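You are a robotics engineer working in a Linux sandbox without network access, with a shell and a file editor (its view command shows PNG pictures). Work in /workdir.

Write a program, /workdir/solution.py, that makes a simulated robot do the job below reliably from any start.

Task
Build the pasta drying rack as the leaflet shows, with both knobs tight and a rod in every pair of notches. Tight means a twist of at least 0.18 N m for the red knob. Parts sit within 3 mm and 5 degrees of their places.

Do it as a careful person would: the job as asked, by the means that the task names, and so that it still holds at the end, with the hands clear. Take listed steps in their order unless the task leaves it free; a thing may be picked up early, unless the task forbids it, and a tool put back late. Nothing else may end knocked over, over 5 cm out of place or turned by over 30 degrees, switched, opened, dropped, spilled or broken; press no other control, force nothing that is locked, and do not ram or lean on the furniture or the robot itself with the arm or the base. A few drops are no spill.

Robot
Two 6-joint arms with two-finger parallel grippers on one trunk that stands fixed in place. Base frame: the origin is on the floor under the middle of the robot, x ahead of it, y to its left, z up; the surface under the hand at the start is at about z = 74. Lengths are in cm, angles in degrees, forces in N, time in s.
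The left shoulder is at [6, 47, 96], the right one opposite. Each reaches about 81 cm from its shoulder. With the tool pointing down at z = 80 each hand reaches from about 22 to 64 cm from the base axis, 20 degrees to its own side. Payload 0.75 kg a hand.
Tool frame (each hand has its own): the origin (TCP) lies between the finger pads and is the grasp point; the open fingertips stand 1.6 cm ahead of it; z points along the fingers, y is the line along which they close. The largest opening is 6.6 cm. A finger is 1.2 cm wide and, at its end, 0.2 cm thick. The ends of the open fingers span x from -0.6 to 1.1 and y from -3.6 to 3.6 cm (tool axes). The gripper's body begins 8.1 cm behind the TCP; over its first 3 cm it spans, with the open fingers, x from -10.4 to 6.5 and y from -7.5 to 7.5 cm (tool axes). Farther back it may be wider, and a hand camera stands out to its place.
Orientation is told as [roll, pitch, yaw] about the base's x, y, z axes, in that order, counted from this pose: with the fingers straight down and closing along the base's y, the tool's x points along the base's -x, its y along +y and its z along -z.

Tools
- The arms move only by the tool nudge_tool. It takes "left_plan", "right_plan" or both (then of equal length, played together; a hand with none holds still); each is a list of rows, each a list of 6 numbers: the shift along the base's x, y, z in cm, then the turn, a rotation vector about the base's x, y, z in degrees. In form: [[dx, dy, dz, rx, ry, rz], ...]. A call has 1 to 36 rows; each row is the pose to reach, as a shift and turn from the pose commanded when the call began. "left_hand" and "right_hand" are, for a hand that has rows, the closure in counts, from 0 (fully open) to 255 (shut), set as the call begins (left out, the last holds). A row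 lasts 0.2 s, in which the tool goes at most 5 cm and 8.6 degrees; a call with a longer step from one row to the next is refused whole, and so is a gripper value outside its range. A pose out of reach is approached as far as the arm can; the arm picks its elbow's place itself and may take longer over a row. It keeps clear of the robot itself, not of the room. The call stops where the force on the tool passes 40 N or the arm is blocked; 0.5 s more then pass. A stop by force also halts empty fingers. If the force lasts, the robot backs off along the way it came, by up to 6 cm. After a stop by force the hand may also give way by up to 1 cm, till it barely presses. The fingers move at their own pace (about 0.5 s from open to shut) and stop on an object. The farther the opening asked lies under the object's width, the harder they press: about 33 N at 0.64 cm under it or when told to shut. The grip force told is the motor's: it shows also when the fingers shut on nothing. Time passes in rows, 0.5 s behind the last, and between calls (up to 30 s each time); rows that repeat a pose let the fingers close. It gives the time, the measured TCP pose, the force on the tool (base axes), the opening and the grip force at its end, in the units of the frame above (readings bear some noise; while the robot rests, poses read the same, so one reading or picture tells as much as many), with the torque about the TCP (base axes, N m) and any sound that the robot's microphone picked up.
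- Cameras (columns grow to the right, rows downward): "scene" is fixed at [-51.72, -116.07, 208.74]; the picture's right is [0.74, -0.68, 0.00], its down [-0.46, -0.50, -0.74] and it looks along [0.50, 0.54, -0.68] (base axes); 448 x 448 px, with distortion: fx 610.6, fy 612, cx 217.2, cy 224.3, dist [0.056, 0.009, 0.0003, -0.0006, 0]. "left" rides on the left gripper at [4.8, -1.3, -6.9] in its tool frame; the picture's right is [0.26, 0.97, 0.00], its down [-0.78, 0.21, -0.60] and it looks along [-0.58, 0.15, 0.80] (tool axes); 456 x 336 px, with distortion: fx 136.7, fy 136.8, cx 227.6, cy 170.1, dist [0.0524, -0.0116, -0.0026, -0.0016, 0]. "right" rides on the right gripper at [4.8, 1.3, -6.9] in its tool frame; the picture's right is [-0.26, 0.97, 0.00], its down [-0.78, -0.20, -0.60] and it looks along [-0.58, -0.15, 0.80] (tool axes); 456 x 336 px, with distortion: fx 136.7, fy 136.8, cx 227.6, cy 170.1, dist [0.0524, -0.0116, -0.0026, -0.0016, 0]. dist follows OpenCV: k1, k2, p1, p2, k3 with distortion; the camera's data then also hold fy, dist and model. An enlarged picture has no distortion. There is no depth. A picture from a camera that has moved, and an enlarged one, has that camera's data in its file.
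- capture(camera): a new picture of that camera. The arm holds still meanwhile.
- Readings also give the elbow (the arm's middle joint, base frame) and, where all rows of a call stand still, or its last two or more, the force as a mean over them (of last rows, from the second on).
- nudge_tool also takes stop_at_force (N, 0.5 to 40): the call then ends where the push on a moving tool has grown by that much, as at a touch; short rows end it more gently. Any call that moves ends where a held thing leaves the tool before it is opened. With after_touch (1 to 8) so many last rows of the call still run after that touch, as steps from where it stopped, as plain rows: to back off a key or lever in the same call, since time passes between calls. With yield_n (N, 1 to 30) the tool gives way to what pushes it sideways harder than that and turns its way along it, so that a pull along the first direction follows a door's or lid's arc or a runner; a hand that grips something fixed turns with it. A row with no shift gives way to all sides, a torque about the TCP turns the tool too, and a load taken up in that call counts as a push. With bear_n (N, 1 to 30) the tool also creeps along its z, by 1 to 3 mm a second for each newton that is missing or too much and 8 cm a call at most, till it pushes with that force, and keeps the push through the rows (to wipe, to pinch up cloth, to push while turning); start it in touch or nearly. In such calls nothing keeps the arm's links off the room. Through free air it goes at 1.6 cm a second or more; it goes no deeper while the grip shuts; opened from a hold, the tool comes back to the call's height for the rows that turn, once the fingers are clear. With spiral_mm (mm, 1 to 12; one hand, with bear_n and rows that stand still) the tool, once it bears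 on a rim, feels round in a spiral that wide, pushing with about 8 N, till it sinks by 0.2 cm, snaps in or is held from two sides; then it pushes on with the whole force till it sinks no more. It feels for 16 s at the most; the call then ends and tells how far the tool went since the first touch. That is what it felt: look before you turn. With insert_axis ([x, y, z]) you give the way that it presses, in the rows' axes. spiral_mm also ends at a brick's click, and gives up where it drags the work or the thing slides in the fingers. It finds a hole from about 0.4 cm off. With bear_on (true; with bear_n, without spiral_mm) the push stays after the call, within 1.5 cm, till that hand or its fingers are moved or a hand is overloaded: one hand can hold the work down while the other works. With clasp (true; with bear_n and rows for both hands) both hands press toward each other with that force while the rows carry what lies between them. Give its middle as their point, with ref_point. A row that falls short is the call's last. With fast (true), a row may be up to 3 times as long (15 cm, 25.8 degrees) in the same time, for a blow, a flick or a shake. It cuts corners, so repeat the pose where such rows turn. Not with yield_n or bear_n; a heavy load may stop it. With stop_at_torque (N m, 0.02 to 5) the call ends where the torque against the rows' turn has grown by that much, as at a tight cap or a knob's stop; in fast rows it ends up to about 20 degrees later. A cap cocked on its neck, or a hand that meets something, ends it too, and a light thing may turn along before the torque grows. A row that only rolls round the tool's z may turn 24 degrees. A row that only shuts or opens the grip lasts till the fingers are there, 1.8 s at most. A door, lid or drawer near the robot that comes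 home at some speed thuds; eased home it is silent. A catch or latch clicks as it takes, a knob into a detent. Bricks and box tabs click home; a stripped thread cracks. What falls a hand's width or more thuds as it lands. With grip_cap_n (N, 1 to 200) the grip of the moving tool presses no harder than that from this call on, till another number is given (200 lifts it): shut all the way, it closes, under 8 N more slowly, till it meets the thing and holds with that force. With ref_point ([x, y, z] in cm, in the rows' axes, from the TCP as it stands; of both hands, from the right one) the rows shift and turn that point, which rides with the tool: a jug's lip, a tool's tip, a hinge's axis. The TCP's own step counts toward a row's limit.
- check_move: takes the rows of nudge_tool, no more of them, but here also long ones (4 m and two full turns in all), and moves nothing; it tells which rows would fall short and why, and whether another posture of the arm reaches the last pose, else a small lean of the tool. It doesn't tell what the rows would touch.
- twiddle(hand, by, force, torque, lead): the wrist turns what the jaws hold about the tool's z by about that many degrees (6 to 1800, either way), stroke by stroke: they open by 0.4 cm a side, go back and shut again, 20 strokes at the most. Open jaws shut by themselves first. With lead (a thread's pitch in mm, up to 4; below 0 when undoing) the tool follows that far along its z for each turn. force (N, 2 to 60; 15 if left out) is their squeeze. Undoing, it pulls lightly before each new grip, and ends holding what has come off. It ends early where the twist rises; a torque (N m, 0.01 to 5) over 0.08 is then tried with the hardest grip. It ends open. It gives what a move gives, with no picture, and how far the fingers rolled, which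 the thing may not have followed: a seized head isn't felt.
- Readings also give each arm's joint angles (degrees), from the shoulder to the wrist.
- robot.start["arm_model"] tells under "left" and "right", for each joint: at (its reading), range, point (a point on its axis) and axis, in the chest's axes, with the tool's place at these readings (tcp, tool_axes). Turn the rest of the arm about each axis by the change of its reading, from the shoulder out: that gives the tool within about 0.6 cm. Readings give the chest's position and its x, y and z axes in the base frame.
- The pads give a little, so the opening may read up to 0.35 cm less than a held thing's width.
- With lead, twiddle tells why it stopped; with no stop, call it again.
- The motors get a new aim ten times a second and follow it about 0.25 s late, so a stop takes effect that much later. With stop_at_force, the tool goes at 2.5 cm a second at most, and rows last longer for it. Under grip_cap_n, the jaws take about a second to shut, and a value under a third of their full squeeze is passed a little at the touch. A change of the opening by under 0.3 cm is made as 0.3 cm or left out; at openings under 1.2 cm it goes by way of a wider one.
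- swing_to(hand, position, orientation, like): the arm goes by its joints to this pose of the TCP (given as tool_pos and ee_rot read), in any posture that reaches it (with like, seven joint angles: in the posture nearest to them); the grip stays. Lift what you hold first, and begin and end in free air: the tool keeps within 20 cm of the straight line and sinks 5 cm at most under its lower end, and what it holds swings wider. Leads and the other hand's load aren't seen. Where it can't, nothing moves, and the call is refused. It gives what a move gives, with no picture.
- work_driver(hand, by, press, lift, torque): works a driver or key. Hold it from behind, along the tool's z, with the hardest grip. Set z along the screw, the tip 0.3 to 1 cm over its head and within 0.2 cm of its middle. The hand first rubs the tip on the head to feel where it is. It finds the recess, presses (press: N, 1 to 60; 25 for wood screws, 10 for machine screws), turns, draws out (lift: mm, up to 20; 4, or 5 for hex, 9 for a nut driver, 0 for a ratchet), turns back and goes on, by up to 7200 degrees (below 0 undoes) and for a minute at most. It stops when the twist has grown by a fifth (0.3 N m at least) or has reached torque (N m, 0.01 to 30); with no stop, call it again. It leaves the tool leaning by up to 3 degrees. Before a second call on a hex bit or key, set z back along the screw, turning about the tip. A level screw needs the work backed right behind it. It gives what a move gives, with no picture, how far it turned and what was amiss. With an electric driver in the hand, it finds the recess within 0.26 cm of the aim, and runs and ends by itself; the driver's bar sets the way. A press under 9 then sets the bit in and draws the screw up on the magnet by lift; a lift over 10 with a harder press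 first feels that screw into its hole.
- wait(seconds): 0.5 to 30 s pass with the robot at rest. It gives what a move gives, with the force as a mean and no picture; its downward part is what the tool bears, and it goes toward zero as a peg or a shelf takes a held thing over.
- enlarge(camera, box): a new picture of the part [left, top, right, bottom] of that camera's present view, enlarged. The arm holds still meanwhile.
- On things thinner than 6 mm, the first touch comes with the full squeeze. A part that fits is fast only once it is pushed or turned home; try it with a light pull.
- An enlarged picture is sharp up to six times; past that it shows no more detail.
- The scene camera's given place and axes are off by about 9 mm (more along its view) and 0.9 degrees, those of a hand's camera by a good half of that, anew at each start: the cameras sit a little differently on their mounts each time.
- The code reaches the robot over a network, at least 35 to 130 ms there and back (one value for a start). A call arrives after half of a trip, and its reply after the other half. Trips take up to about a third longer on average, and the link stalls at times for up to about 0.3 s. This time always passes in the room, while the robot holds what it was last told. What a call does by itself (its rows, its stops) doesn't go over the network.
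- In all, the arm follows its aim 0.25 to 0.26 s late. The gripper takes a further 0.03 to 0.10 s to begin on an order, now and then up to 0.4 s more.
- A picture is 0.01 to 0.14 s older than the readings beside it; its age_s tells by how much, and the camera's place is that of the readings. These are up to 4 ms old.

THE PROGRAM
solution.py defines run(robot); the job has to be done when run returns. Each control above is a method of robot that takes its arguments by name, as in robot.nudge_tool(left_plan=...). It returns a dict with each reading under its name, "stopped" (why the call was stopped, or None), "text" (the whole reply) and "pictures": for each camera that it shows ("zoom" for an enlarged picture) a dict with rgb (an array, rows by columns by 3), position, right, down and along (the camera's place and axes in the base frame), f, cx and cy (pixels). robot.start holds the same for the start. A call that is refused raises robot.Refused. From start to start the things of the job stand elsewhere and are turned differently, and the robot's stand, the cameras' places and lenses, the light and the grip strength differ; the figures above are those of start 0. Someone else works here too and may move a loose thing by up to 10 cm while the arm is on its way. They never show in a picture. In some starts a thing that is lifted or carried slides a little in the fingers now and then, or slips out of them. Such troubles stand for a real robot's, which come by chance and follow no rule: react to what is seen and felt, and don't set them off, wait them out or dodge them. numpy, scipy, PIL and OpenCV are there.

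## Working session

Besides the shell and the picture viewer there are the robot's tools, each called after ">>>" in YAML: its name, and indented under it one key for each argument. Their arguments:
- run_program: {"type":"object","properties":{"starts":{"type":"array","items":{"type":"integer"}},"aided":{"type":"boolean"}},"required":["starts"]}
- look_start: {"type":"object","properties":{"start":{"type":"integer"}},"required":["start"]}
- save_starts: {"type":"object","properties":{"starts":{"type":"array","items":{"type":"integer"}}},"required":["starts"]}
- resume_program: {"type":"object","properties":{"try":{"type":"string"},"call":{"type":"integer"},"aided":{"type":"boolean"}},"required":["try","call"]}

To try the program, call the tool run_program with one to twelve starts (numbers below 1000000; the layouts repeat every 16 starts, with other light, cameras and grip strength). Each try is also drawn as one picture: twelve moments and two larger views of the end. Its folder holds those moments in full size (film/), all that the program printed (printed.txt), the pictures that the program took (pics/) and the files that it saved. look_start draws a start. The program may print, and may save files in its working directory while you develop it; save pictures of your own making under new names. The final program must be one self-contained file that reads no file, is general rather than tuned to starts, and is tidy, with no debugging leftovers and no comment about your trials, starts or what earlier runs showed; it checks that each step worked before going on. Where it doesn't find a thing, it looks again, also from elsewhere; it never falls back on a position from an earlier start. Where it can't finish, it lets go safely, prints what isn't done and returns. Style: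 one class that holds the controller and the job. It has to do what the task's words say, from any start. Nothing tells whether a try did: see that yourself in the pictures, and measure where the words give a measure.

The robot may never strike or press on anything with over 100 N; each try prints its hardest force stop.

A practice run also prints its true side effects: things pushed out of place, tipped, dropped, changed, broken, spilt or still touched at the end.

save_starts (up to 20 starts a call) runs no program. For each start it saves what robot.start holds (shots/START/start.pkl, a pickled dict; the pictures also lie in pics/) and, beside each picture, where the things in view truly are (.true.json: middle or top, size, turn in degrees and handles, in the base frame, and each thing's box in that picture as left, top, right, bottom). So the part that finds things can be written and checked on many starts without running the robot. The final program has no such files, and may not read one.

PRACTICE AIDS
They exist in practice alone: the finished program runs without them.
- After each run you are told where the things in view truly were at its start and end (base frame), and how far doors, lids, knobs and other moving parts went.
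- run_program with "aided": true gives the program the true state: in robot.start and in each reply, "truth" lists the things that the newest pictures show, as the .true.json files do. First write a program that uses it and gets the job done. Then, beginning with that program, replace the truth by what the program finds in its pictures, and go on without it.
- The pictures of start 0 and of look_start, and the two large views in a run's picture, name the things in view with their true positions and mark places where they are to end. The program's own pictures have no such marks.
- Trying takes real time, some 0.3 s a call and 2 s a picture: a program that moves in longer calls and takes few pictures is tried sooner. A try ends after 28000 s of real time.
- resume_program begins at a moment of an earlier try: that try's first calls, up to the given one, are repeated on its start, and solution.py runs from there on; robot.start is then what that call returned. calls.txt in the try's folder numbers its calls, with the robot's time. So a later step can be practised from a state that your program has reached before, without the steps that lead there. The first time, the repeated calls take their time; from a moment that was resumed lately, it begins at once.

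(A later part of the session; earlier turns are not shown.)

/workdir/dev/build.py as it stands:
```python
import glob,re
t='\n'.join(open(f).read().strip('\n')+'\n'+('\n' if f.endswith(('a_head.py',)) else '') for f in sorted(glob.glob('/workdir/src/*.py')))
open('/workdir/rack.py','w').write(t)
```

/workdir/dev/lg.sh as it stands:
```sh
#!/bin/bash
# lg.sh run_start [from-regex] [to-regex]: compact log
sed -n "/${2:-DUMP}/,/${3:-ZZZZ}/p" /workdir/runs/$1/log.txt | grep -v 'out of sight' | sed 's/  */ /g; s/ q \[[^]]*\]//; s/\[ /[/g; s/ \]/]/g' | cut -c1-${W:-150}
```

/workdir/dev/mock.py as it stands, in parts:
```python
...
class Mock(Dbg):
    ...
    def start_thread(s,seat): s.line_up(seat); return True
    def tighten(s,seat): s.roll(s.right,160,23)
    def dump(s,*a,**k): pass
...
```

```bash
cd /workdir; cat src/g_plan.py src/h_survey.py
```

```text
    # ------------------------------------------------------------------ keeping clear, and paths

    @staticmethod
    def hand_spheres(arm, opening):
        """Rows of x, y, z and radius that cover the gripper, in the tool's frame."""
        fingers = [(1.25, (0.05, 0.55), 0.1, 0.25), (0.5, (-0.2, 0.65), 0.28, 0.38), (-0.6, (-0.45, 0.7), 0.58, 0.55),
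                   (-2.0, (-0.8, 0.7), 1.0, 0.85), (-3.7, (-1.3, 0.9), 1.4, 1.2), (-5.7, (-2.0, 1.6), 1.6, 1.6)]
        side = 1.5 if arm.name == "right" else -1.5
        return np.array([(x, s * (opening / 2 + y), z, r) for z, xs, y, r in fingers for x in xs for s in (-1, 1)]
                        + [(x, y, -9.8, 1.8) for x in (-1.8, 0.8) for y in (-6.1, -3.1, 0, 3.1, 6.1)]
                        + [(5.5, side, -8.6, 1.5), (3.3, side, -9.0, 1.2), (-8.2, 0, -11.5, 3.4), (-5, 0, -12.5, 2.6),
                           (-0.7, 0, -12.5, 3.8), (0, 0, -16.5, 3.8), (0, 0, -20, 4.0)])

    def body(self, arm, joints, opening, loaded=True):
        """Centres and radii of spheres that cover an arm, and what it holds, at many joint sets."""
        spheres = self.hand_spheres(arm, opening)
        if loaded and arm.load:
            low, high, rounding = HULLS[arm.load.kind]
            radius = rounding + np.min(np.subtract(high, low)) * 0.65 + 0.2
            axes = [np.linspace(a, b, 2 + int((b - a) / 2.4)) if b - a > 3 else [(a + b) / 2] for a, b in zip(low, high)]
            points = carry(arm.load.pose, np.stack(np.meshgrid(*axes), -1).reshape(-1, 3))
            spheres = np.vstack([spheres, np.c_[points, np.full(len(points), radius)]])
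        links = self.links(arm.name, joints)
        along = np.arange(5, 31, 5.0)[:, None]
        points = [carry(links[6], spheres[:, :3]), carry(links[3], along * (-1, 0, 0)), carry(links[1], along[2:] * (0, 0, 1))]
        return np.concatenate(points, -2), np.r_[spheres[:, 3], np.full(10, 4.2)]

    @staticmethod
    def lookup(layer, points):
        """Values of a table map under points."""
        rows = np.clip((points[..., 0] - MAP_X[0, 0]) / CELL + 0.5, 0, layer.shape[0] - 1).astype(int)
        columns = np.clip((points[..., 1] - MAP_Y[0, 0]) / CELL + 0.5, 0, layer.shape[1] - 1).astype(int)
        return layer[rows, columns]

    @staticmethod
    def to_hull(kind, pose, points):
        low, high, rounding = HULLS[kind]
        points = (points - pose[:3, 3]) @ pose[:3, :3]
        return np.linalg.norm(points - np.clip(points, low, high), axis=-1) - rounding

    def obstacles(self, *ignore):
        """Kinds and poses of the parts that lie or stand somewhere."""
        return [(part.kind, self.where(part)) for part in self.parts
                if not part.lost and part not in ignore and part.parent not in self.arms]

    def room(self, points, obstacles):
        """Distance of points from the table, the robot's platform and all that stands on the table."""
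        x, height = points[..., 0], points[..., 2] - TABLE_Z
        free = np.minimum(height, np.hypot(np.maximum(x - PLATFORM_X, 0), np.maximum(points[..., 2] - PLATFORM_Z, 0)) - 0.2)
        if self.table is not None:
            free = np.minimum(free, np.hypot(self.lookup(self.to_rest, points), np.maximum(height - 1.7, 0)))
            free = np.minimum(free, np.hypot(self.lookup(self.to_leaflet, points), np.maximum(height - 32, 0)))
        for kind, pose in obstacles:
            near = height < pose[2, 3] - TABLE_Z + 12 + 19 * abs(pose[2, 2]) * (kind in ("upright", "rod"))
            free[near] = np.minimum(free[near], self.to_hull(kind, pose, points[near]))
        return free

    def clearance(self, arm, joints, opening, obstacles, loaded=True, other_arm=True):
        """Free distance round each sphere of an arm at many joint sets, with the spheres' radii."""
        points, radii = self.body(arm, joints, opening, loaded)
        free = self.room(points, obstacles)
        column = np.linalg.norm(points[..., :-10, :] - SHOULDER[arm.name] + (0, 0, 4), axis=-1) - 11
        free[..., :-10] = np.minimum(free[..., :-10], column)
        if other_arm:
            other = self.other(arm)
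            low, high = points.min((0, 1)) - 10, points.max((0, 1)) + 10
            for centre, radius in zip(*self.body(other, other.joints + other.bias, other.opening)):
                if (centre > low).all() and (centre < high).all():
                    free = np.minimum(free, np.linalg.norm(points - centre, axis=-1) - radius)
        return free - radii, radii

    def other(self, arm):
        return self.left if arm is self.right else self.right

    def postures(self, arm, stages):
        """Joints for the first of some arrays of tool poses, and what it costs to reach them all; inf if out of reach."""
        choices = []
        for roll in (0, np.pi):
            joints = [self.inverse(arm.name, stages[0], roll)]
            joints += [self.inverse(arm.name, poses, joints[0][..., 3]) for poses in stages[1:]]
            joints = np.array(joints)
            room = np.minimum(joints - JOINT_LIMITS[0], JOINT_LIMITS[1] - joints).min(-1)
            bend = joints[..., 2] - ELBOW_BEND
            cost = (4 * np.exp(-8 * room.clip(0)) + 30 * np.exp(-7 * bend.clip(0)) + 0.4 * np.abs(joints[..., 3])
                    + 3 * np.exp(-(joints[..., 4] / 0.3) ** 2) + 3 * np.abs(joints - joints[0])[..., 3])
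            choices.append((joints, np.where((room > 0.05) & (bend > 0.3), cost, np.inf).max(0)))
        (joints, cost), (flipped, flipped_cost) = choices
        return np.where((cost <= flipped_cost)[:, None], joints, flipped), np.minimum(cost, flipped_cost)

    def rate(self, arm, stages, opening, obstacles, other_arm=False):
        """Like `postures`, with a cost for passing near things, and inf for touching them."""
        joints, cost = self.postures(arm, stages)
        opening = np.broadcast_to(opening, cost.shape)
        for width in np.unique(opening):
            for stage in joints[:2]:
                index = np.flatnonzero(np.isfinite(cost) & (opening == width))
                if len(index):
                    free, radii = self.clearance(arm, stage[index], width, obstacles, False, other_arm)
                    cost[index] += np.where(free.min(1) > 0, np.exp(-4 * free.clip(0) / (radii + 0.2)).sum(1), np.inf)
        return joints, cost

    @staticmethod
    def segment(start, end):
        """Joint sets from one to another. The forearm doesn't roll while the wrist is straight, as poses can't tell it."""
        joints = np.linspace(start, end, 3 + int(np.linalg.norm((end - start) * JOINT_LEVERS) / 2.2))
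        share = np.r_[0, np.cumsum(ramp(np.abs(joints[1:, 4] + joints[:-1, 4]), 0.4, 1.0) + 1e-3)]
        joints[:, 3] = start[3] + (end[3] - start[3]) * share / share[-1]
        return joints[1:]

    def route(self, arm, goal, opening):
        """Joint waypoints to a goal that keep well clear of everything, or None."""
        start, obstacles = arm.joints + arm.bias, self.obstacles()

        def free(joints):
            return self.clearance(arm, joints, opening, obstacles)[0].min(1)

        def apart(a, b):
            return np.linalg.norm((a - b) * JOINT_LEVERS, axis=-1)

        ends = free(np.array([start, goal]))

        def needed(joints):
            near_ends = np.minimum(ends[0] + 0.06 * margin * apart(joints, start), ends[1] + 0.06 * margin * apart(joints, goal))
            return np.minimum(near_ends - 0.5, margin)

        def passable(a, b):
            joints = self.segment(a, b)
            return (free(joints) > needed(joints)).all()

        def exits(joints):
            x, y, z, back = self.random.normal((0, 0, 6, 6), (5, 5, 6, 4), (30, 4)).T
            return self.inverse(arm.name, shift(x, y, z) @ self.forward(arm.name, joints) @ shift(z=-back), joints[3])

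        for scatter, margin in ((0.15, 3), (0.3, 2.5), (0.5, 2), (0.3, 1.2)):
            if passable(start, goal):
                return self.segment(start, goal)
            nodes = start + self.random.uniform(-0.4, 1.4, (150, 1)).clip(0, 1) * (goal - start)
            nodes += scatter * self.random.normal((0, -0.6, 0, 0, 0, 0), 1, (150, 6))
            nodes = np.vstack([nodes, exits(start), exits(goal)]).clip(*JOINT_LIMITS * 0.97)
            nodes = np.vstack([start, goal, nodes[(free(nodes) > needed(nodes) + 0.5) & (nodes[:, 2] > 0.5) & (np.abs(nodes[:, 4]) > 0.4)]])
            lengths, checked = apart(nodes[:, None], nodes) + 6, set()
            for _ in range(120):
                before = shortest_path(lengths, indices=1, return_predecessors=True)[1]
                if before[0] < 0:
                    break
                path = [0]
                while path[-1] != 1:
                    path.append(before[path[-1]])
                for a, b in zip(path, path[1:]):
                    if (a, b) not in checked and not passable(nodes[a], nodes[b]):
                        lengths[a, b] = lengths[b, a] = 0
                        break
                    checked.add((a, b))
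                else:
                    return np.vstack([self.segment(nodes[a], nodes[b]) for a, b in zip(path, path[1:])])
        return None

    def travel(self, arm, goal, opening=None):
        """Takes the arm to true joint angles round all obstacles, setting the fingers on the way."""
        options = {} if opening is None else {f"{arm.name}_hand": self.counts(opening)}
        for _ in range(4):
            path = self.route(arm, goal, max(arm.opening, opening or 0))
            if path is None:
                self.raise_by(arm, 3)
            elif self.drive(arm, path, **options) and np.abs(arm.joints + arm.bias - goal).max() < 0.5:
                return
        raise RuntimeError(f"the {arm.name} arm found no way")

    def go(self, arm, pose, opening=None):
        self.travel(arm, self.postures(arm, [pose[None]])[0][0, 0], opening)

    def withdraw(self, arm):
        """Takes an arm out to its own side."""
        pose = upright_tool(33, 0.9 * SHOULDER[arm.name][1] - 8 * (arm is self.right), 104)
        if np.linalg.norm(gap(self.where(arm), pose)) > 2:
            self.go(arm, pose)

    # ------------------------------------------------------------------ finding the parts

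    def top_view(self, views):
        """The table from above: how much each cell looks like each material, and which cells were seen."""
        cells = np.stack([MAP_X, MAP_Y, np.full_like(MAP_X, TABLE_Z + 1.3)], -1)
        layers, total = np.zeros(MAP_X.shape + (7,), np.float32), np.full(MAP_X.shape, 1e-9, np.float32)
        for view in views:
            raised = [t for t in self.things if t.shape and (t.kind == "arm" or self.middle(t)[2] > TABLE_Z + 8)]
            rows, columns = np.mgrid[:view.size[1]:4, :view.size[0]:4]
            depth = self.cast(self.scene(view, raised), self.rays(view, np.c_[columns.ravel(), rows.ravel()]))[0]
            clear = cv2.erode((depth > 500).reshape(rows.shape).astype(np.float32), np.ones((5, 5)), borderValue=0)
            camera = self.where(view.arm.camera, view)
            pixels = self.project(view, carry(invert(camera), cells)).astype(np.float32)
            sight = cells - camera[:3, 3]
            weight = cv2.remap(clear, pixels / 4, None, cv2.INTER_LINEAR) * (sight[..., 2] ** 2 / (sight ** 2).sum(-1)) ** 6
            seen = weight > 1e-5
            colours = cv2.remap(view.image, pixels, None, cv2.INTER_LINEAR)[seen]
            layers[seen] += weight[seen, None] * self.likeness(colours, view.green)
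            total[seen] += weight[seen]
        return layers / total[..., None]

    @staticmethod
    def grown(mask, distance):
        """A map mask grown by a distance, or shrunk by a negative one."""
        if distance < 0:
            return cv2.distanceTransform(mask.astype(np.uint8), cv2.DIST_L2, 5) * CELL > -distance
        return cv2.distanceTransform((~mask).astype(np.uint8), cv2.DIST_L2, 5) * CELL <= distance

    def covered(self, parts, margin):
        """The map cells that lie under parts."""
        return self.under([(part.kind, self.where(part)) for part in parts], margin)

    def under(self, hulls, margin):
        mask = np.zeros(MAP_X.shape, bool)
        for kind, pose in hulls:
            middle = carry(pose, np.mean(HULLS[kind][:2], 0)[None])[0]
            cells = np.stack([MAP_X, MAP_Y, np.full_like(MAP_X, middle[2])], -1)
            near = np.hypot(MAP_X - middle[0], MAP_Y - middle[1]) < 17 + margin
            mask[near] |= self.to_hull(kind, pose, cells[near]) <= margin
        return mask

    def map_room(self, layers):
        """Maps the table top, the leaflet, and the walnut rest that the rods lie on."""
        green = self.grown(self.grown(layers[..., GREEN] > 0.6, -1), 1)
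        labels, sizes = cv2.connectedComponentsWithStats(self.grown(green, 1.5).astype(np.uint8))[1:3]
        outline = cv2.convexHull(cv2.findNonZero((green & (labels == 1 + sizes[1:, 4].argmax())).astype(np.uint8)))
        table = cv2.fillConvexPoly(np.zeros(MAP_X.shape, np.uint8), outline, 1).astype(bool)
        foreign = cv2.blur(layers[..., GREEN], (9, 9)) < 0.3
        leaflet = self.grown(self.grown(foreign & (MAP_X > 45) & self.grown(table, 3), -8), 9.5)
        self.table = table & ~leaflet
        known = self.covered([part for part in self.parts if not part.lost and part.kind != "rod"], 1.5)
        rods = self.covered([part for part in self.parts if not part.lost and part.kind == "rod"], 7)
        rest = self.grown(self.grown((layers[..., WALNUT] > 0.5) & self.grown(self.table, -2) & ~known & rods, 1.2), -1.2)
        self.to_rest, self.to_leaflet = [cv2.distanceTransform((~mask).astype(np.uint8), cv2.DIST_L2, 5) * CELL
                                         for mask in (rest, leaflet)]

    @staticmethod
    def spots(layer, half_length, half_width):
        """Yields the poses at which a rectangle stands out in a map layer, best first."""
        size = int((half_length + 2.5) / CELL)
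        x, y = np.mgrid[-size:size + 1, -size:size + 1] * CELL
        angles = np.radians(np.arange(0, 180, 2.5 if half_width < 1 else 5 if half_length > half_width else 180))
        scores = []
        for angle in angles:
            edge = np.maximum(np.abs(x * np.cos(angle) + y * np.sin(angle)) - half_length,
                              np.abs(y * np.cos(angle) - x * np.sin(angle)) - half_width)
            inside, ring = ramp(edge, 0.15, -0.15), ramp(edge, 0.15, 0.5) * ramp(edge, 1.6, 1.3)
            scores.append(cv2.filter2D(layer, -1, inside / inside.sum() - 0.8 * ring / ring.sum(), borderType=cv2.BORDER_CONSTANT))
        angle, score = angles[np.argmax(scores, 0)], np.max(scores, 0)
        while score.max() > 0.22:
            cell = np.unravel_index(score.argmax(), score.shape)
            pose = shift(MAP_X[cell], MAP_Y[cell], TABLE_Z) @ turn("z", angle[cell])
            yield pose
            along, across = np.abs(np.stack([MAP_X - MAP_X[cell], MAP_Y - MAP_Y[cell]], -1) @ pose[:2, :2]).transpose(2, 0, 1)
            score[(along < half_length + 2) & (across < half_width + 1.2)] = 0

    def recognise(self, part, poses, views, shifts, degrees):
        """Takes the one of several poses that fits the pictures best. Tells whether any fits."""
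        ratings = []
        for pose in poses:
            self.put(part, None, pose, shifts, degrees)
            fits = [fit for fit in (self.sight(view, part) for view in views) if fit]
            ratings.append(sum((0.6 * fit.quality + 0.4 * fit.weakest) * fit.count for fit in fits) / (10 + sum(fit.count for fit in fits)))
        self.put(part, None, poses[int(np.argmax(ratings))], shifts, degrees)
        part.lost = max(ratings) < 0.33 or not any([self.measure(view, part) for view in views])
        return not part.lost

    def nearest_views(self, views, point, count):
        """The pictures that show a point best."""
        def badness(view):
            camera = self.where(view.arm.camera, view)
            pixel = self.project(view, carry(invert(camera), point[None]))[0]
            outside = (np.abs(pixel / view.size - (0.5, 0.35)) - (0.35, 0.25)).clip(0).sum()
            return np.linalg.norm(point - camera[:3, 3]) + 100 * outside
        return sorted(views, key=badness)[:count]

    def detect(self, kind, views, layers, flat):
        """Looks for the lost parts of a kind in the top view. `flat` means that they are known to lie on the table."""
        material, half_length, half_width, lying = LYING[kind]
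        missing = [part for part in self.parts if part.lost and part.kind == kind]
        if not missing:
            return
        others = [part for part in self.parts if not part.lost and self.middle(part)[2] < TABLE_Z + 8]
        layer = layers[..., material] * self.grown(self.table, -1) * ~self.covered([p for p in others if LYING[p.kind][0] == material], 0.5)
        if kind == "bearer":
            layer *= self.to_rest > 1
        shifts, degrees = ((1.0, 1.0, 0.01), (0.03, 0.03, 3)) if flat and kind != "rod" else ((0.7, 0.7, 0.6), (2, 2, 2))
        for _, spot in zip(range(len(missing) + 3), self.spots(layer, half_length, half_width)):
            if self.recognise(missing[0], [spot @ pose for pose in lying], self.nearest_views(views, spot[:3, 3], 3), shifts, degrees):
                missing.pop(0)
            if not missing:
                break

    def look_over(self, arm, point, distance):
        """A picture of the surroundings of a point, from a free place above it."""
        yaw, lean, back = np.mgrid[-90:91:30, 0:61:15, 0:13:6].reshape(3, -1)
        heading = np.degrees(np.arctan2(*(point - SHOULDER[arm.name])[1::-1]))
        poses = upright_tool(*point, heading + yaw, lean) @ shift(-3, 0, -distance - back)
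        joints, cost = self.rate(arm, [poses, poses @ shift(z=3)], MAX_OPENING, self.obstacles())
        self.withdraw(self.other(arm))
        self.travel(arm, joints[0, np.argmin(cost + lean / 20 + back / 4 + np.abs(yaw) / 90)], None if arm.load else MAX_OPENING)
        return self.photograph(arm)

    def survey(self, offset=0.0):
        """Pictures of the whole table, each arm over its own half."""
        views = []
        for arm, ys in ((self.left, (12, 40)), (self.right, (-58, -33, -9))):
            stops = [(x, y) for i, y in enumerate(ys) for x in ((29, 44), (44, 29))[i % 2]]
            for x, y in stops if arm is self.left else stops[::-1]:
                self.go(arm, upright_tool(x - offset, y + offset, 104, lean=x - 31), None if arm.load else MAX_OPENING)
                views.append(self.photograph(arm))
                if not arm.load:
                    self.measure(views[-1], arm)
        return views

    def take_stock(self, views, first=False):
        """Finds all loose parts in the pictures of a survey."""
        if first:
            self.map_room(self.top_view(views))
            self.detect("base", views, self.top_view(views), True)
            for view in views if not self.base.lost else []:
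                self.measure(view, self.base)
        for part in [] if first else self.parts:
            if not part.lost and not part.seat and part.parent not in self.arms:
                seen = [self.track(view, part, (0.1, 0.1, 0.002), (0.03, 0.03, 0.5)) for view in self.nearest_views(views, self.middle(part), 2)]
                part.lost = False in seen and True not in seen
        layers = self.top_view(views)
        for kind in ("base", "upright", "rod", "tray", "knob", "bearer"):
            if first and kind == "bearer":
                self.to_rest = np.where(self.covered([p for p in self.parts if p.kind == "rod" and not p.lost], 0.5), 0, 9)
            self.detect(kind, views, layers, first)
        if first:
            self.map_room(self.top_view(views))
```

```bash
cd /workdir/dev; sed -i 's/def tighten(s,seat): s.roll(s.right,160,23)/def tighten(s,seat): s.roll(s.right,160,23); seat.part.pose=seat.part.pose@shift(z=-0.5)/' mock.py; python3 build.py; python3 mock.py 013_start15
```

```text
013_start15 ok cpu 16s sim 516s calls 481 pics 148 grasps 26 lays 2 slides 1
```

>>> resume_program:
  try: "013_start15"
  call: 202

```text
start 15: the program ran to its end; ended at 502 s after 195 calls; force stops 0; side effects: rack knob0 is still touched; picture: runs/023_start15/film.png
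truly, at the start (base frame, cm): rack base middle [47.7, -10.3, 75.5], turned -49.0 degrees; flour tray middle [46.6, -49.5, 74.9], turned -147.0 degrees; square upright middle [38.4, -29.8, 75.3], turned -86.0 degrees; notched bearer middle [25.7, -4.0, 74.9], turned -87.0 degrees; square upright middle [39.1, -36.0, 75.3], turned -87.0 degrees; notched bearer middle [30.8, -11.0, 74.9], turned -90.0 degrees; drying rod middle [45.3, 46.9, 74.7], turned 148.0 degrees; drying rod middle [41.2, 29.3, 75.6], turned 8.0 degrees; drying rod middle [41.7, 26.1, 75.6], turned 8.0 degrees; drying rod middle [42.1, 23.0, 75.6], turned 8.0 degrees; drying rod middle [42.6, 19.8, 75.6], turned 8.0 degrees; drying rod middle [43.1, 16.6, 75.6], turned 8.0 degrees; drying rod middle [43.5, 13.5, 75.6], turned 8.0 degrees; drying rod middle [44.0, 10.3, 75.6], turned 8.0 degrees; red knob middle [28.0, -43.9, 75.1], turned 127.0 degrees; red knob middle [29.4, -51.7, 75.1], turned 135.0 degrees
truly, at the end (base frame, cm): rack base middle [42.4, -15.6, 75.5], turned -62.0 degrees; flour tray middle [42.4, -15.6, 77.5], turned 119.0 degrees; square upright middle [36.9, -5.4, 85.4], turned -62.0 degrees; notched bearer middle [47.9, -25.7, 94.5], turned -152.0 degrees; square upright middle [47.9, -25.7, 85.4], turned -62.0 degrees; notched bearer middle [37.0, -5.4, 94.5], turned -153.0 degrees; drying rod middle [45.3, 46.9, 74.7], turned 148.0 degrees; drying rod middle [41.2, 29.3, 75.6], turned 8.0 degrees; drying rod middle [41.7, 26.1, 75.6], turned 8.0 degrees; drying rod middle [42.1, 23.0, 75.6], turned 8.0 degrees; drying rod middle [42.6, 19.8, 75.6], turned 8.0 degrees; drying rod middle [43.1, 16.6, 75.6], turned 8.0 degrees; drying rod middle [43.5, 13.5, 75.6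], turned 8.0 degrees; drying rod middle [44.0, 10.3, 75.6], turned 8.0 degrees; red knob middle [47.9, -25.6, 99.6], turned 8.0 degrees; red knob middle [36.9, -5.4, 96.5], turned -170.0 degrees
EXC
```

```bash
cd /workdir; ls runs/023_start15 | head -80 | tr '\n' ' '; W=170 dev/lg.sh 023_start15 FILL | grep -v '^.\{5,14\} v [0-9]* \(base\|tray\|upright\)' | head -150
```

```text
calls.txt f06.pkl film film.png log.txt pics printed.txt solution.py v059.jpg v060.jpg v061.jpg v062.jpg v063.jpg v064.jpg v065.jpg v066.jpg v067.jpg v068.jpg v069.jpg v070.jpg v071.jpg v072.jpg v073.jpg v074.jpg v075.jpg v076.jpg v077.jpg v078.jpg v079.jpg v080.jpg v081.jpg v082.jpg v083.jpg v084.jpg v085.jpg v086.jpg v087.jpg v088.jpg v089.jpg v090.jpg views.pkl [204 252s] FILL knob
[204 252s] GRASP right knob 2 11
[205 254s] drive right 33 3.0s at [29.49 -51.86 81.97] miss [-0.16 -0.12 -0.01 0.02 0.37 -0.13] F [5.8, -0.4, -2.5] o 4.96
[205 254s] settled True [-0.17 -0.12 -0.01 0.02 0.37 -0.13]
[206 254s] v 59 knob 2 OK q=0.83/0.50 n=62 d [-0.08 0. -0.02 0.01 0.02 0.02]
[207 256s] drive right 2 1.4s at [29.11 -52.1 79.4] miss [0.17 0.13 0.06 -0.02 -0.61 -0.28] F [1.6, 0.9, 3.8] o 4.96
[207 256s] settled True [0.18 0.13 0.06 -0.02 -0.61 -0.28]
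[208 256s] v 60 knob 2 OK q=0.84/0.50 n=68 d [0.03 -0.02 -0.01 0.01 0. -0.01]
[209 257s] drive right 3 1.5s at [29.2 -52.04 75.89] miss [0.1 0.05 0.07 -0.08 -0.06 0.24] F [0.8, 0.2, 2.7] o 4.96
[209 257s] settled True [0.1 0.05 0.07 -0.08 -0.06 0.24]
[210 258s] gripped 2.86
[211 260s] drive right 5 1.5s at [29.38 -52.07 82.06] miss [-0.18 0.03 -0.19 0.16 0.38 -0.08] F [-0.4, -0.4, -5.5] o 2.86
[212 260s] v 61 knob 2 OK q=0.73/0.50 n=66 d [-0.06 0.05 0.05 1.33 0.97 -0.]
[213 264s] drive right 43 4.3s at [36.51 -5.31 101.37] miss [0.27 -0.33 -0.07 0.17 -0.03 0.15] F [-7.5, -10.4, -5.4] o 2.86
[214 266s] drive right 3 1.3s at [39.08 -4.6 99.21] miss [-0.12 0.16 0.11 -0.22 -0.11 0.18] F [-9.1, -10.4, -4.6] o 2.86
[215 266s] v 62 knob 2 OK q=0.75/0.50 n=63 d [-0.02 -0.01 -0.04 -0.25 -0.07 -0.]
[215 266s] v 62 bearer 1 OK q=0.87/0.59 n=131 d [0.04 -0.05 0.1 0. 0.48 0.11]
[216 268s] drive right 2 2.4s at [36.88 -5.82 98.64] miss [-0.12 0.12 0.32 0.02 -0.41 -0.09] F [8.9, 11.6, 1.9] o 2.86
[217 269s] drive right 1 0.8s at [36.7 -5.72 99.] miss [0.06 0.03 -0.04 0.37 0.32 -0.08] F [2.1, 1.6, -4.4] o 2.86
[217 269s] settled True [0.05 0.04 -0.04 0.37 0.32 -0.08]
[218 269s] v 63 knob 2 OK q=0.75/0.50 n=53 d [-0.01 0. -0.02 -0.03 0.09 0.]
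[218 269s] v 63 bearer 1 OK q=0.87/0.54 n=63 d [-0.01 -0.03 -0.02 0.04 0.23 0.]
[219 270s] drive right 1 1.3s at [36.69 -5.48 98.73] miss [0.04 -0.18 -0.22 -0.48 0.15 0.01] F [9.1, 11.7, 2.1] o 2.86
[220 271s] drive right 1 0.9s at [36.69 -5.7 98.62] miss [0.04 0.04 -0.11 0.07 0.02 0.09] F [-3.4, -3.8, -0.2] o 2.86
[220 271s] settled True [0.04 0.05 -0.11 0.07 0.02 0.09]
[221 272s] drive right 1 1.2s at [36.8 -5.55 97.91] miss [-0.11 -0.15 -0.26 -0.28 0.31 -0.08] F [4.9, 6.1, 12.1] o 2.86
[222 274s] rolled True 92 twist 0.04 o 2.86 z 97.85
[223 275s] drive right 1 1.2s at [36.82 -5.55 98.54] miss [-0.05 -0.01 0.21 -0.12 0.14 -0.51] F [-6.6, -9.5, -6.7] o 2.86
[224 275s] v 64 knob 2 OK q=0.65/0.50 n=47 d [0.03 -0.01 0.05 -0.71 -0.69 -0.02]
[225 276s] drive right 1 1.5s at [36.61 -5.48 97.93] miss [0.14 -0.06 -0.15 -0.01 -0.14 -0.06] F [9.3, 12.2, 3.4] o 2.86
[225 276s] THREAD True [-0.14 0.06 0.6 0.01 0.14 0.06]
[226 278s] rolled True 160 twist 0.06 o 2.86 z 97.88
[228 282s] rolled True -159 twist -0.03 o 4.06 z 97.99
[229 282s] v 65 bearer 1 OK q=0.79/0.52 n=67 d [0.06 0.02 0.03 -0.01 0.23 -1.44]
[229 282s] v 65 knob 2 OK q=0.73/0.50 n=97 d [0.05 -0.03 0.11 -0.19 0.51 -0.]
[230 284s] drive right 1 1.5s at [36.57 -5.73 98.03] miss [0.1 0.03 -0.07 0.32 0.09 -0.03] F [9.1, 12.1, 2.1] o 4.06
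[231 284s] drive right 1 0.8s at [36.75 -5.85 98.02] miss [-0.09 0.15 0.01 0.07 -0.3 0.01] F [2.1, 3.8, -1.6] o 4.06
[232 285s] drive right 1 0.8s at [36.64 -5.73 98.08] miss [0.04 0.03 -0.06 0.06 -0.04 -0.] F [0.9, 1.7, -2.5] o 4.06
[232 285s] settled True [0.03 0.03 -0.13 -0.06 -0.18 -0.]
[233 286s] regrip 0.56
[234 290s] rolled True 159 twist 0.03 o 2.88 z 98.07
[236 295s] rolled True -160 twist 0.03 o 3.98 z 98.33
[237 295s] v 66 bearer 1 OK q=0.82/0.55 n=67 d [0. -0.01 -0. -0.03 0.15 -1.32]
[237 295s] v 66 knob 2 OK q=0.74/0.50 n=94 d [-0.03 0.04 -0.06 -0.04 0.07 0.]
[238 296s] drive right 1 1.3s at [36.8 -5.58 98.04] miss [-0.09 -0.1 -0.19 -0.59 0.18 0.62] F [1.2, -0.5, 2.6] o 3.98
[239 297s] drive right 1 0.8s at [36.72 -5.88 97.83] miss [-0.01 0.2 0.02 0.35 -0.13 -0.27] F [-2.7, -2.7, -0.4] o 3.98
[240 298s] drive right 1 0.8s at [36.77 -5.72 97.66] miss [-0.06 0.03 0.18 0.25 0.02 0.13] F [-4.0, -4.5, 0.1] o 3.98
[240 298s] settled True [-0.06 0.04 0.2 0.04 -0.12 0.14]
[241 299s] regrip 0.47
[242 302s] rolled True 160 twist 0.03 o 2.86 z 97.54
[244 307s] rolled True -159 twist 0.01 o 3.95 z 97.3
[245 307s] v 67 bearer 1 OK q=0.83/0.55 n=65 d [0.02 0.05 0.02 -0.02 -0.02 0.02]
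[245 307s] v 67 knob 2 OK q=0.74/0.50 n=102 d [-0.03 0.01 -0.05 -0.02 0.08 -0.]
[246 308s] drive right 1 1.4s at [36.63 -5.68 97.34] miss [0.07 -0.05 0.42 0.39 -0.55 0.04] F [3.1, 4.8, -2.0] o 3.95
[247 309s] drive right 1 0.9s at [36.67 -5.52 97.92] miss [0.03 -0.21 -0.16 -0.32 0.38 0.07] F [7.7, 9.1, 0.7] o 3.95
[248 310s] drive right 1 0.8s at [36.6 -5.66 98.09] miss [0.09 -0.06 -0.16 -0.54 0.04 0.06] F [8.0, 11.6, 0.9] o 3.95
[248 310s] settled False [0.09 -0.07 -0.32 -0.28 0.45 0.07]
[249 311s] regrip 0.39
[250 314s] rolled True 160 twist 0.07 o 2.86 z 98.15
[252 319s] rolled True -160 twist 0.02 o 3.98 z 98.36
[253 319s] v 68 bearer 1 OK q=0.83/0.54 n=70 d [0.01 -0.03 -0.01 -0.03 0.08 0.43]
[253 319s] v 68 knob 2 OK q=0.74/0.50 n=92 d [-0.02 0.01 -0.09 -0.05 -0.14 0.]
[254 321s] drive right 1 1.5s at [36.88 -5.77 97.92] miss [-0.17 0.07 -0.26 -0.12 0.42 -0.29] F [-5.9, -8.8, -3.0] o 3.98
[255 322s] drive right 1 0.9s at [36.73 -5.76 97.47] miss [-0.03 0.07 0.2 0.26 -0.29 0.04] F [-4.9, -5.1, -1.1] o 3.98
[255 322s] settled True [-0.02 0.07 0.2 0.26 -0.29 0.04]
[256 323s] regrip 0.3
[257 326s] rolled True 160 twist -0.01 o 2.88 z 97.34
[259 331s] rolled True -159 twist 0.01 o 3.98 z 97.27
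[260 331s] v 69 bearer 1 OK q=0.83/0.55 n=72 d [0.01 0.03 -0. -0.05 -0.05 -0.79]
[260 331s] v 69 knob 2 OK q=0.70/0.50 n=91 d [-0.04 0. -0.07 0.01 0.07 0.]
[261 332s] drive right 1 1.3s at [36.91 -5.8 97.29] miss [-0.23 0.07 0.27 0.45 -0.1 0.33] F [4.5, 5.2, -2.1] o 3.98
[262 333s] drive right 1 0.9s at [36.61 -5.66 97.79] miss [0.07 -0.07 -0.23 -0.19 0.29 0.07] F [9.4, 11.3, 2.1] o 3.98
[263 334s] drive right 1 0.8s at [36.58 -5.75 97.73] miss [0.1 0.02 -0.17 -0.29 -0.23 -0.51] F [0.7, 2.9, 2.8] o 3.98
[263 334s] settled False [0.1 0.02 -0.17 -0.29 -0.23 -0.51]
[264 335s] regrip 0.21
[266 344s] rolled True 160 twist 0.04 o 2.86 z 97.55
[268 349s] rolled True -160 twist 0.02 o 4.06 z 97.43
[269 349s] v 70 bearer 1 OK q=0.83/0.54 n=64 d [0. -0.04 0.01 0.03 0.03 0.61]
[269 349s] v 70 knob 2 OK q=0.71/0.50 n=87 d [-0.03 0.03 -0.06 0. 0.03 0.]
[270 350s] drive right 1 1.2s at [36.65 -5.74 97.23] miss [0.05 0.02 0.2 0.03 -0.13 0.03] F [2.3, 4.3, 2.4] o 4.06
[271 351s] drive right 1 0.9s at [36.64 -5.71 97.47] miss [0.05 0.01 0.01 -0.05 0.35 0.39] F [-5.8, -7.6, -3.2] o 4.06
[271 351s] settled True [0.05 0.01 0.01 -0.05 0.35 0.39]
[272 352s] regrip 0.12
[274 361s] rolled True 160 twist 0.06 o 2.88 z 97.45
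[276 366s] rolled True -160 twist 0.0 o 3.98 z 97.38
[277 366s] v 71 bearer 1 OK q=0.81/0.52 n=65 d [-0. -0. -0. -0.03 -0.01 -0.03]
[277 366s] v 71 knob 2 OK q=0.72/0.50 n=94 d [-0.03 0. -0.07 0.05 0.13 -0.]
[278 367s] drive right 1 1.3s at [36.63 -5.67 97.62] miss [0.05 -0.02 -0.23 -0.01 -0.19 -0.12] F [-7.8, -9.8, -3.1] o 3.98
[279 368s] drive right 1 0.9s at [36.81 -5.58 97.41] miss [-0.12 -0.13 -0.03 0.27 0.3 -0.23] F [7.4, 11.4, 1.5] o 3.98
[280 369s] drive right 1 0.8s at [36.68 -5.79 97.19] miss [0.02 0.11 0.22 -0.05 -0.23 0.03] F [5.8, 9.1, 0.2] o 3.98
[280 369s] settled True [0.02 0.09 0.19 0.52 -0.25 0.03]
[281 370s] regrip 0.03
[282 374s] REPLY nudge_tool ['stopped in row 16 (right hand): the torque grew by the amount asked; the commanded pose is now the measured one']
[282 374s] PLAYFAIL from [52.42 31.05 57.65 2.74 88.91 -159.64] at [52.54 32.88 58.15 2.71 88.56 -42.18] to [52.42 31.05 57.65 2.74 88.91 160.]
[282 374s] rolled False -42 twist -0.08 o 2.86 z 97.22
[284 377s] rolled True -160 twist 0.02 o 4.06 z 97.56
[285 377s] v 72 bearer 1 OK q=0.82/0.54 n=70 d [0.01 0.02 0.03 -0.02 0.06 1.61]
[285 377s] v 72 knob 2 OK q=0.71/0.50 n=95 d [-0.03 0.02 0.02 0.05 0.06 0.]
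[286 378s] drive right 1 1.5s at [36.65 -5.73 98.02] miss [0.05 0.01 -0.65 0.57 -1.97 -0.02] F [3.1, 3.5, -2.5] o 4.06
[287 379s] drive right 1 1.1s at [36.95 -5.63 98.49] miss [-0.26 -0.1 -1.12 -0.51 0.2 -0.08] F [9.7, 11.5, 1.7] o 4.06
[288 380s] drive right 1 1.0s at [36.74 -5.51 98.73] miss [-0.05 -0.22 -1.37 -0.73 0.74 -0.07] F [9.4, 12.4, 2.5] o 4.06
[288 380s] settled False [-0.06 -0.23 -1.37 -0.73 0.74 -0.07]
[289 381s] regrip 0.0
[290 382s] rolled True -157 twist 0.01 o 0.0 z 99.15
[291 383s] rolled True -154 twist 0.0 o 0.0 z 99.11
[292 384s] rolled True -151 twist 0.01 o 0.0 z 99.09
[293 385s] rolled True -148 twist 0.02 o 0.0 z 99.14
[294 386s] rolled True -145 twist 0.0 o 0.0 z 99.13
[295 387s] rolled True -142 twist 0.01 o 0.0 z 99.13
[296 389s] rolled True -139 twist 0.01 o 0.0 z 99.14
[297 390s] rolled True -136 twist -0.05 o 0.0 z 99.16
[298 391s] rolled True -133 twist -0.01 o 0.0 z 99.13
[299 392s] rolled True -130 twist 0.01 o 0.0 z 99.13
[301 400s] rolled True 159 twist 0.02 o 0.0 z 99.99
[303 405s] rolled True -161 twist 0.02 o 4.0 z 99.87
[304 405s] v 73 bearer 1 OK q=0.83/0.52 n=74 d [-0.01 0. 0. -0.02 0.05 -0.86]
[304 405s] v 73 knob 2 OK q=0.81/0.50 n=72 d [-0.01 -0.01 -0.02 -0.07 0. -0.]
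[305 407s] drive right 2 1.8s at [36.65 -5.72 98.21] miss [0.05 0.03 -0.89 -0.23 0.11 -0.21] F [-5.8, -8.9, -2.7] o 4.0
[306 408s] drive right 1 1.1s at [36.69 -5.77 97.93] miss [0.01 0.07 -0.61 0.13 -0.26 0.16] F [-6.5, -7.6, -2.1] o 4.0
[307 409s] drive right 1 0.9s at [36.79 -5.73 97.92] miss [-0.1 0.03 -0.61 0.1 0.1 0.57] F [1.4, 2.8, -2.1] o 4.0
[307 409s] settled False [-0.1 0.03 -0.61 0.1 0.1 0.57]
[308 410s] regrip -0.04
[309 411s] REPLY nudge_tool ['stopped in row 3 (right hand): the torque grew by the amount asked; the commanded pose is now the measured one']
[309 411s] PLAYFAIL from [52.91 29.86 60.1 1.31 85.79 -159.94] at [52.6 32.7 57.03 2.39 88.92 -154.17] to [52.91 29.86 60.1 1.31 85.79 160.]
[309 411s] rolled False -154 twist -0.23 o 2.83 z 97.95
[311 413s] rolled True -161 twist 0.03 o 4.03 z 97.94
[312 413s] v 74 bearer 1 OK q=0.82/0.52 n=67 d [-0. 0.01 -0.01 -0.03 0.01 1.64]
[312 413s] v 74 knob 2 OK q=0.72/0.50 n=92 d [-0.02 0. 0.04 -0.03 -0.03 0.]
[313 414s] drive right 1 1.3s at [36.79 -5.8 98.18] miss [-0.09 0.08 -0.87 -1.31 1.78 -1.47] F [8.3, 10.3, 2.3] o 4.03
[314 415s] drive right 1 1.1s at [36.63 -5.7 97.56] miss [0.07 -0.02 -0.25 0.19 0.4 -0.3] F [-4.8, -7.1, -2.1] o 4.03
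[315 416s] drive right 1 1.0s at [36.49 -5.56 97.21] miss [0.22 -0.16 0.1 -0.17 0.02 -0.38] F [-1.9, -3.4, -0.1] o 4.03
[315 416s] settled False [0.22 -0.16 0.1 -0.17 0.02 -0.38]
[316 417s] regrip -0.04
[317 418s] rolled True -159 twist 0.05 o 2.86 z 97.16
[318 419s] rolled True -157 twist 0.15 o 2.86 z 97.15
[319 420s] rolled True -154 twist 0.16 o 2.86 z 97.15
[320 421s] rolled True -151 twist 0.27 o 2.86 z 97.15
[321 422s] rolled True -149 twist 0.3 o 2.86 z 97.15
[323 425s] drive right 4 1.4s at [36.68 -5.7 102.89] miss [-0.03 -0.04 0.1 0.14 0.02 0.38] F [-7.0, -10.5, -5.8] o 3.95
[324 425s] v 75 knob 2 OK q=0.80/0.50 n=57 d [0.02 -0.06 -0.02 -0.08 -0.07 0.]
[324 425s] FILLED knob 2 [-0.09 0.01 -0.05 0.41 -0.09 5.]
[324 425s] DUMP f06.pkl call 324
[324 425s] FILL knob
[324 425s] GRASP right knob 1 11
[325 433s] drive right 47 8.3s at [27.61 -44.16 82.46] miss [0.37 0.03 -0.5 0.16 -2.33 -0.33] F [0.7, 0.0, 3.4] o 4.96
[326 434s] drive right 1 0.9s at [27.36 -44.26 82.38] miss [0.71 0.13 0.06 0.32 -1.89 -0.15] F [0.0, -1.1, 1.8] o 4.96
[327 435s] drive right 1 0.8s at [27.32 -44.13 82.36] miss [0.74 -0. 0. 0.03 -2.13 -0.31] F [-0.3, 0.1, 2.4] o 4.96
[327 435s] settled False [0.74 0. -0.41 0.05 -3.03 -0.31]
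[328 435s] v 76 knob 1 OK q=0.84/0.50 n=59 d [-0.11 -0.02 -0.01 0.02 0.05 -0.]
[329 437s] drive right 3 1.7s at [27.25 -44.29 79.67] miss [0.66 0.14 -0.21 0.19 -1.86 -0.51] F [0.5, 0.4, 3.0] o 4.96
```

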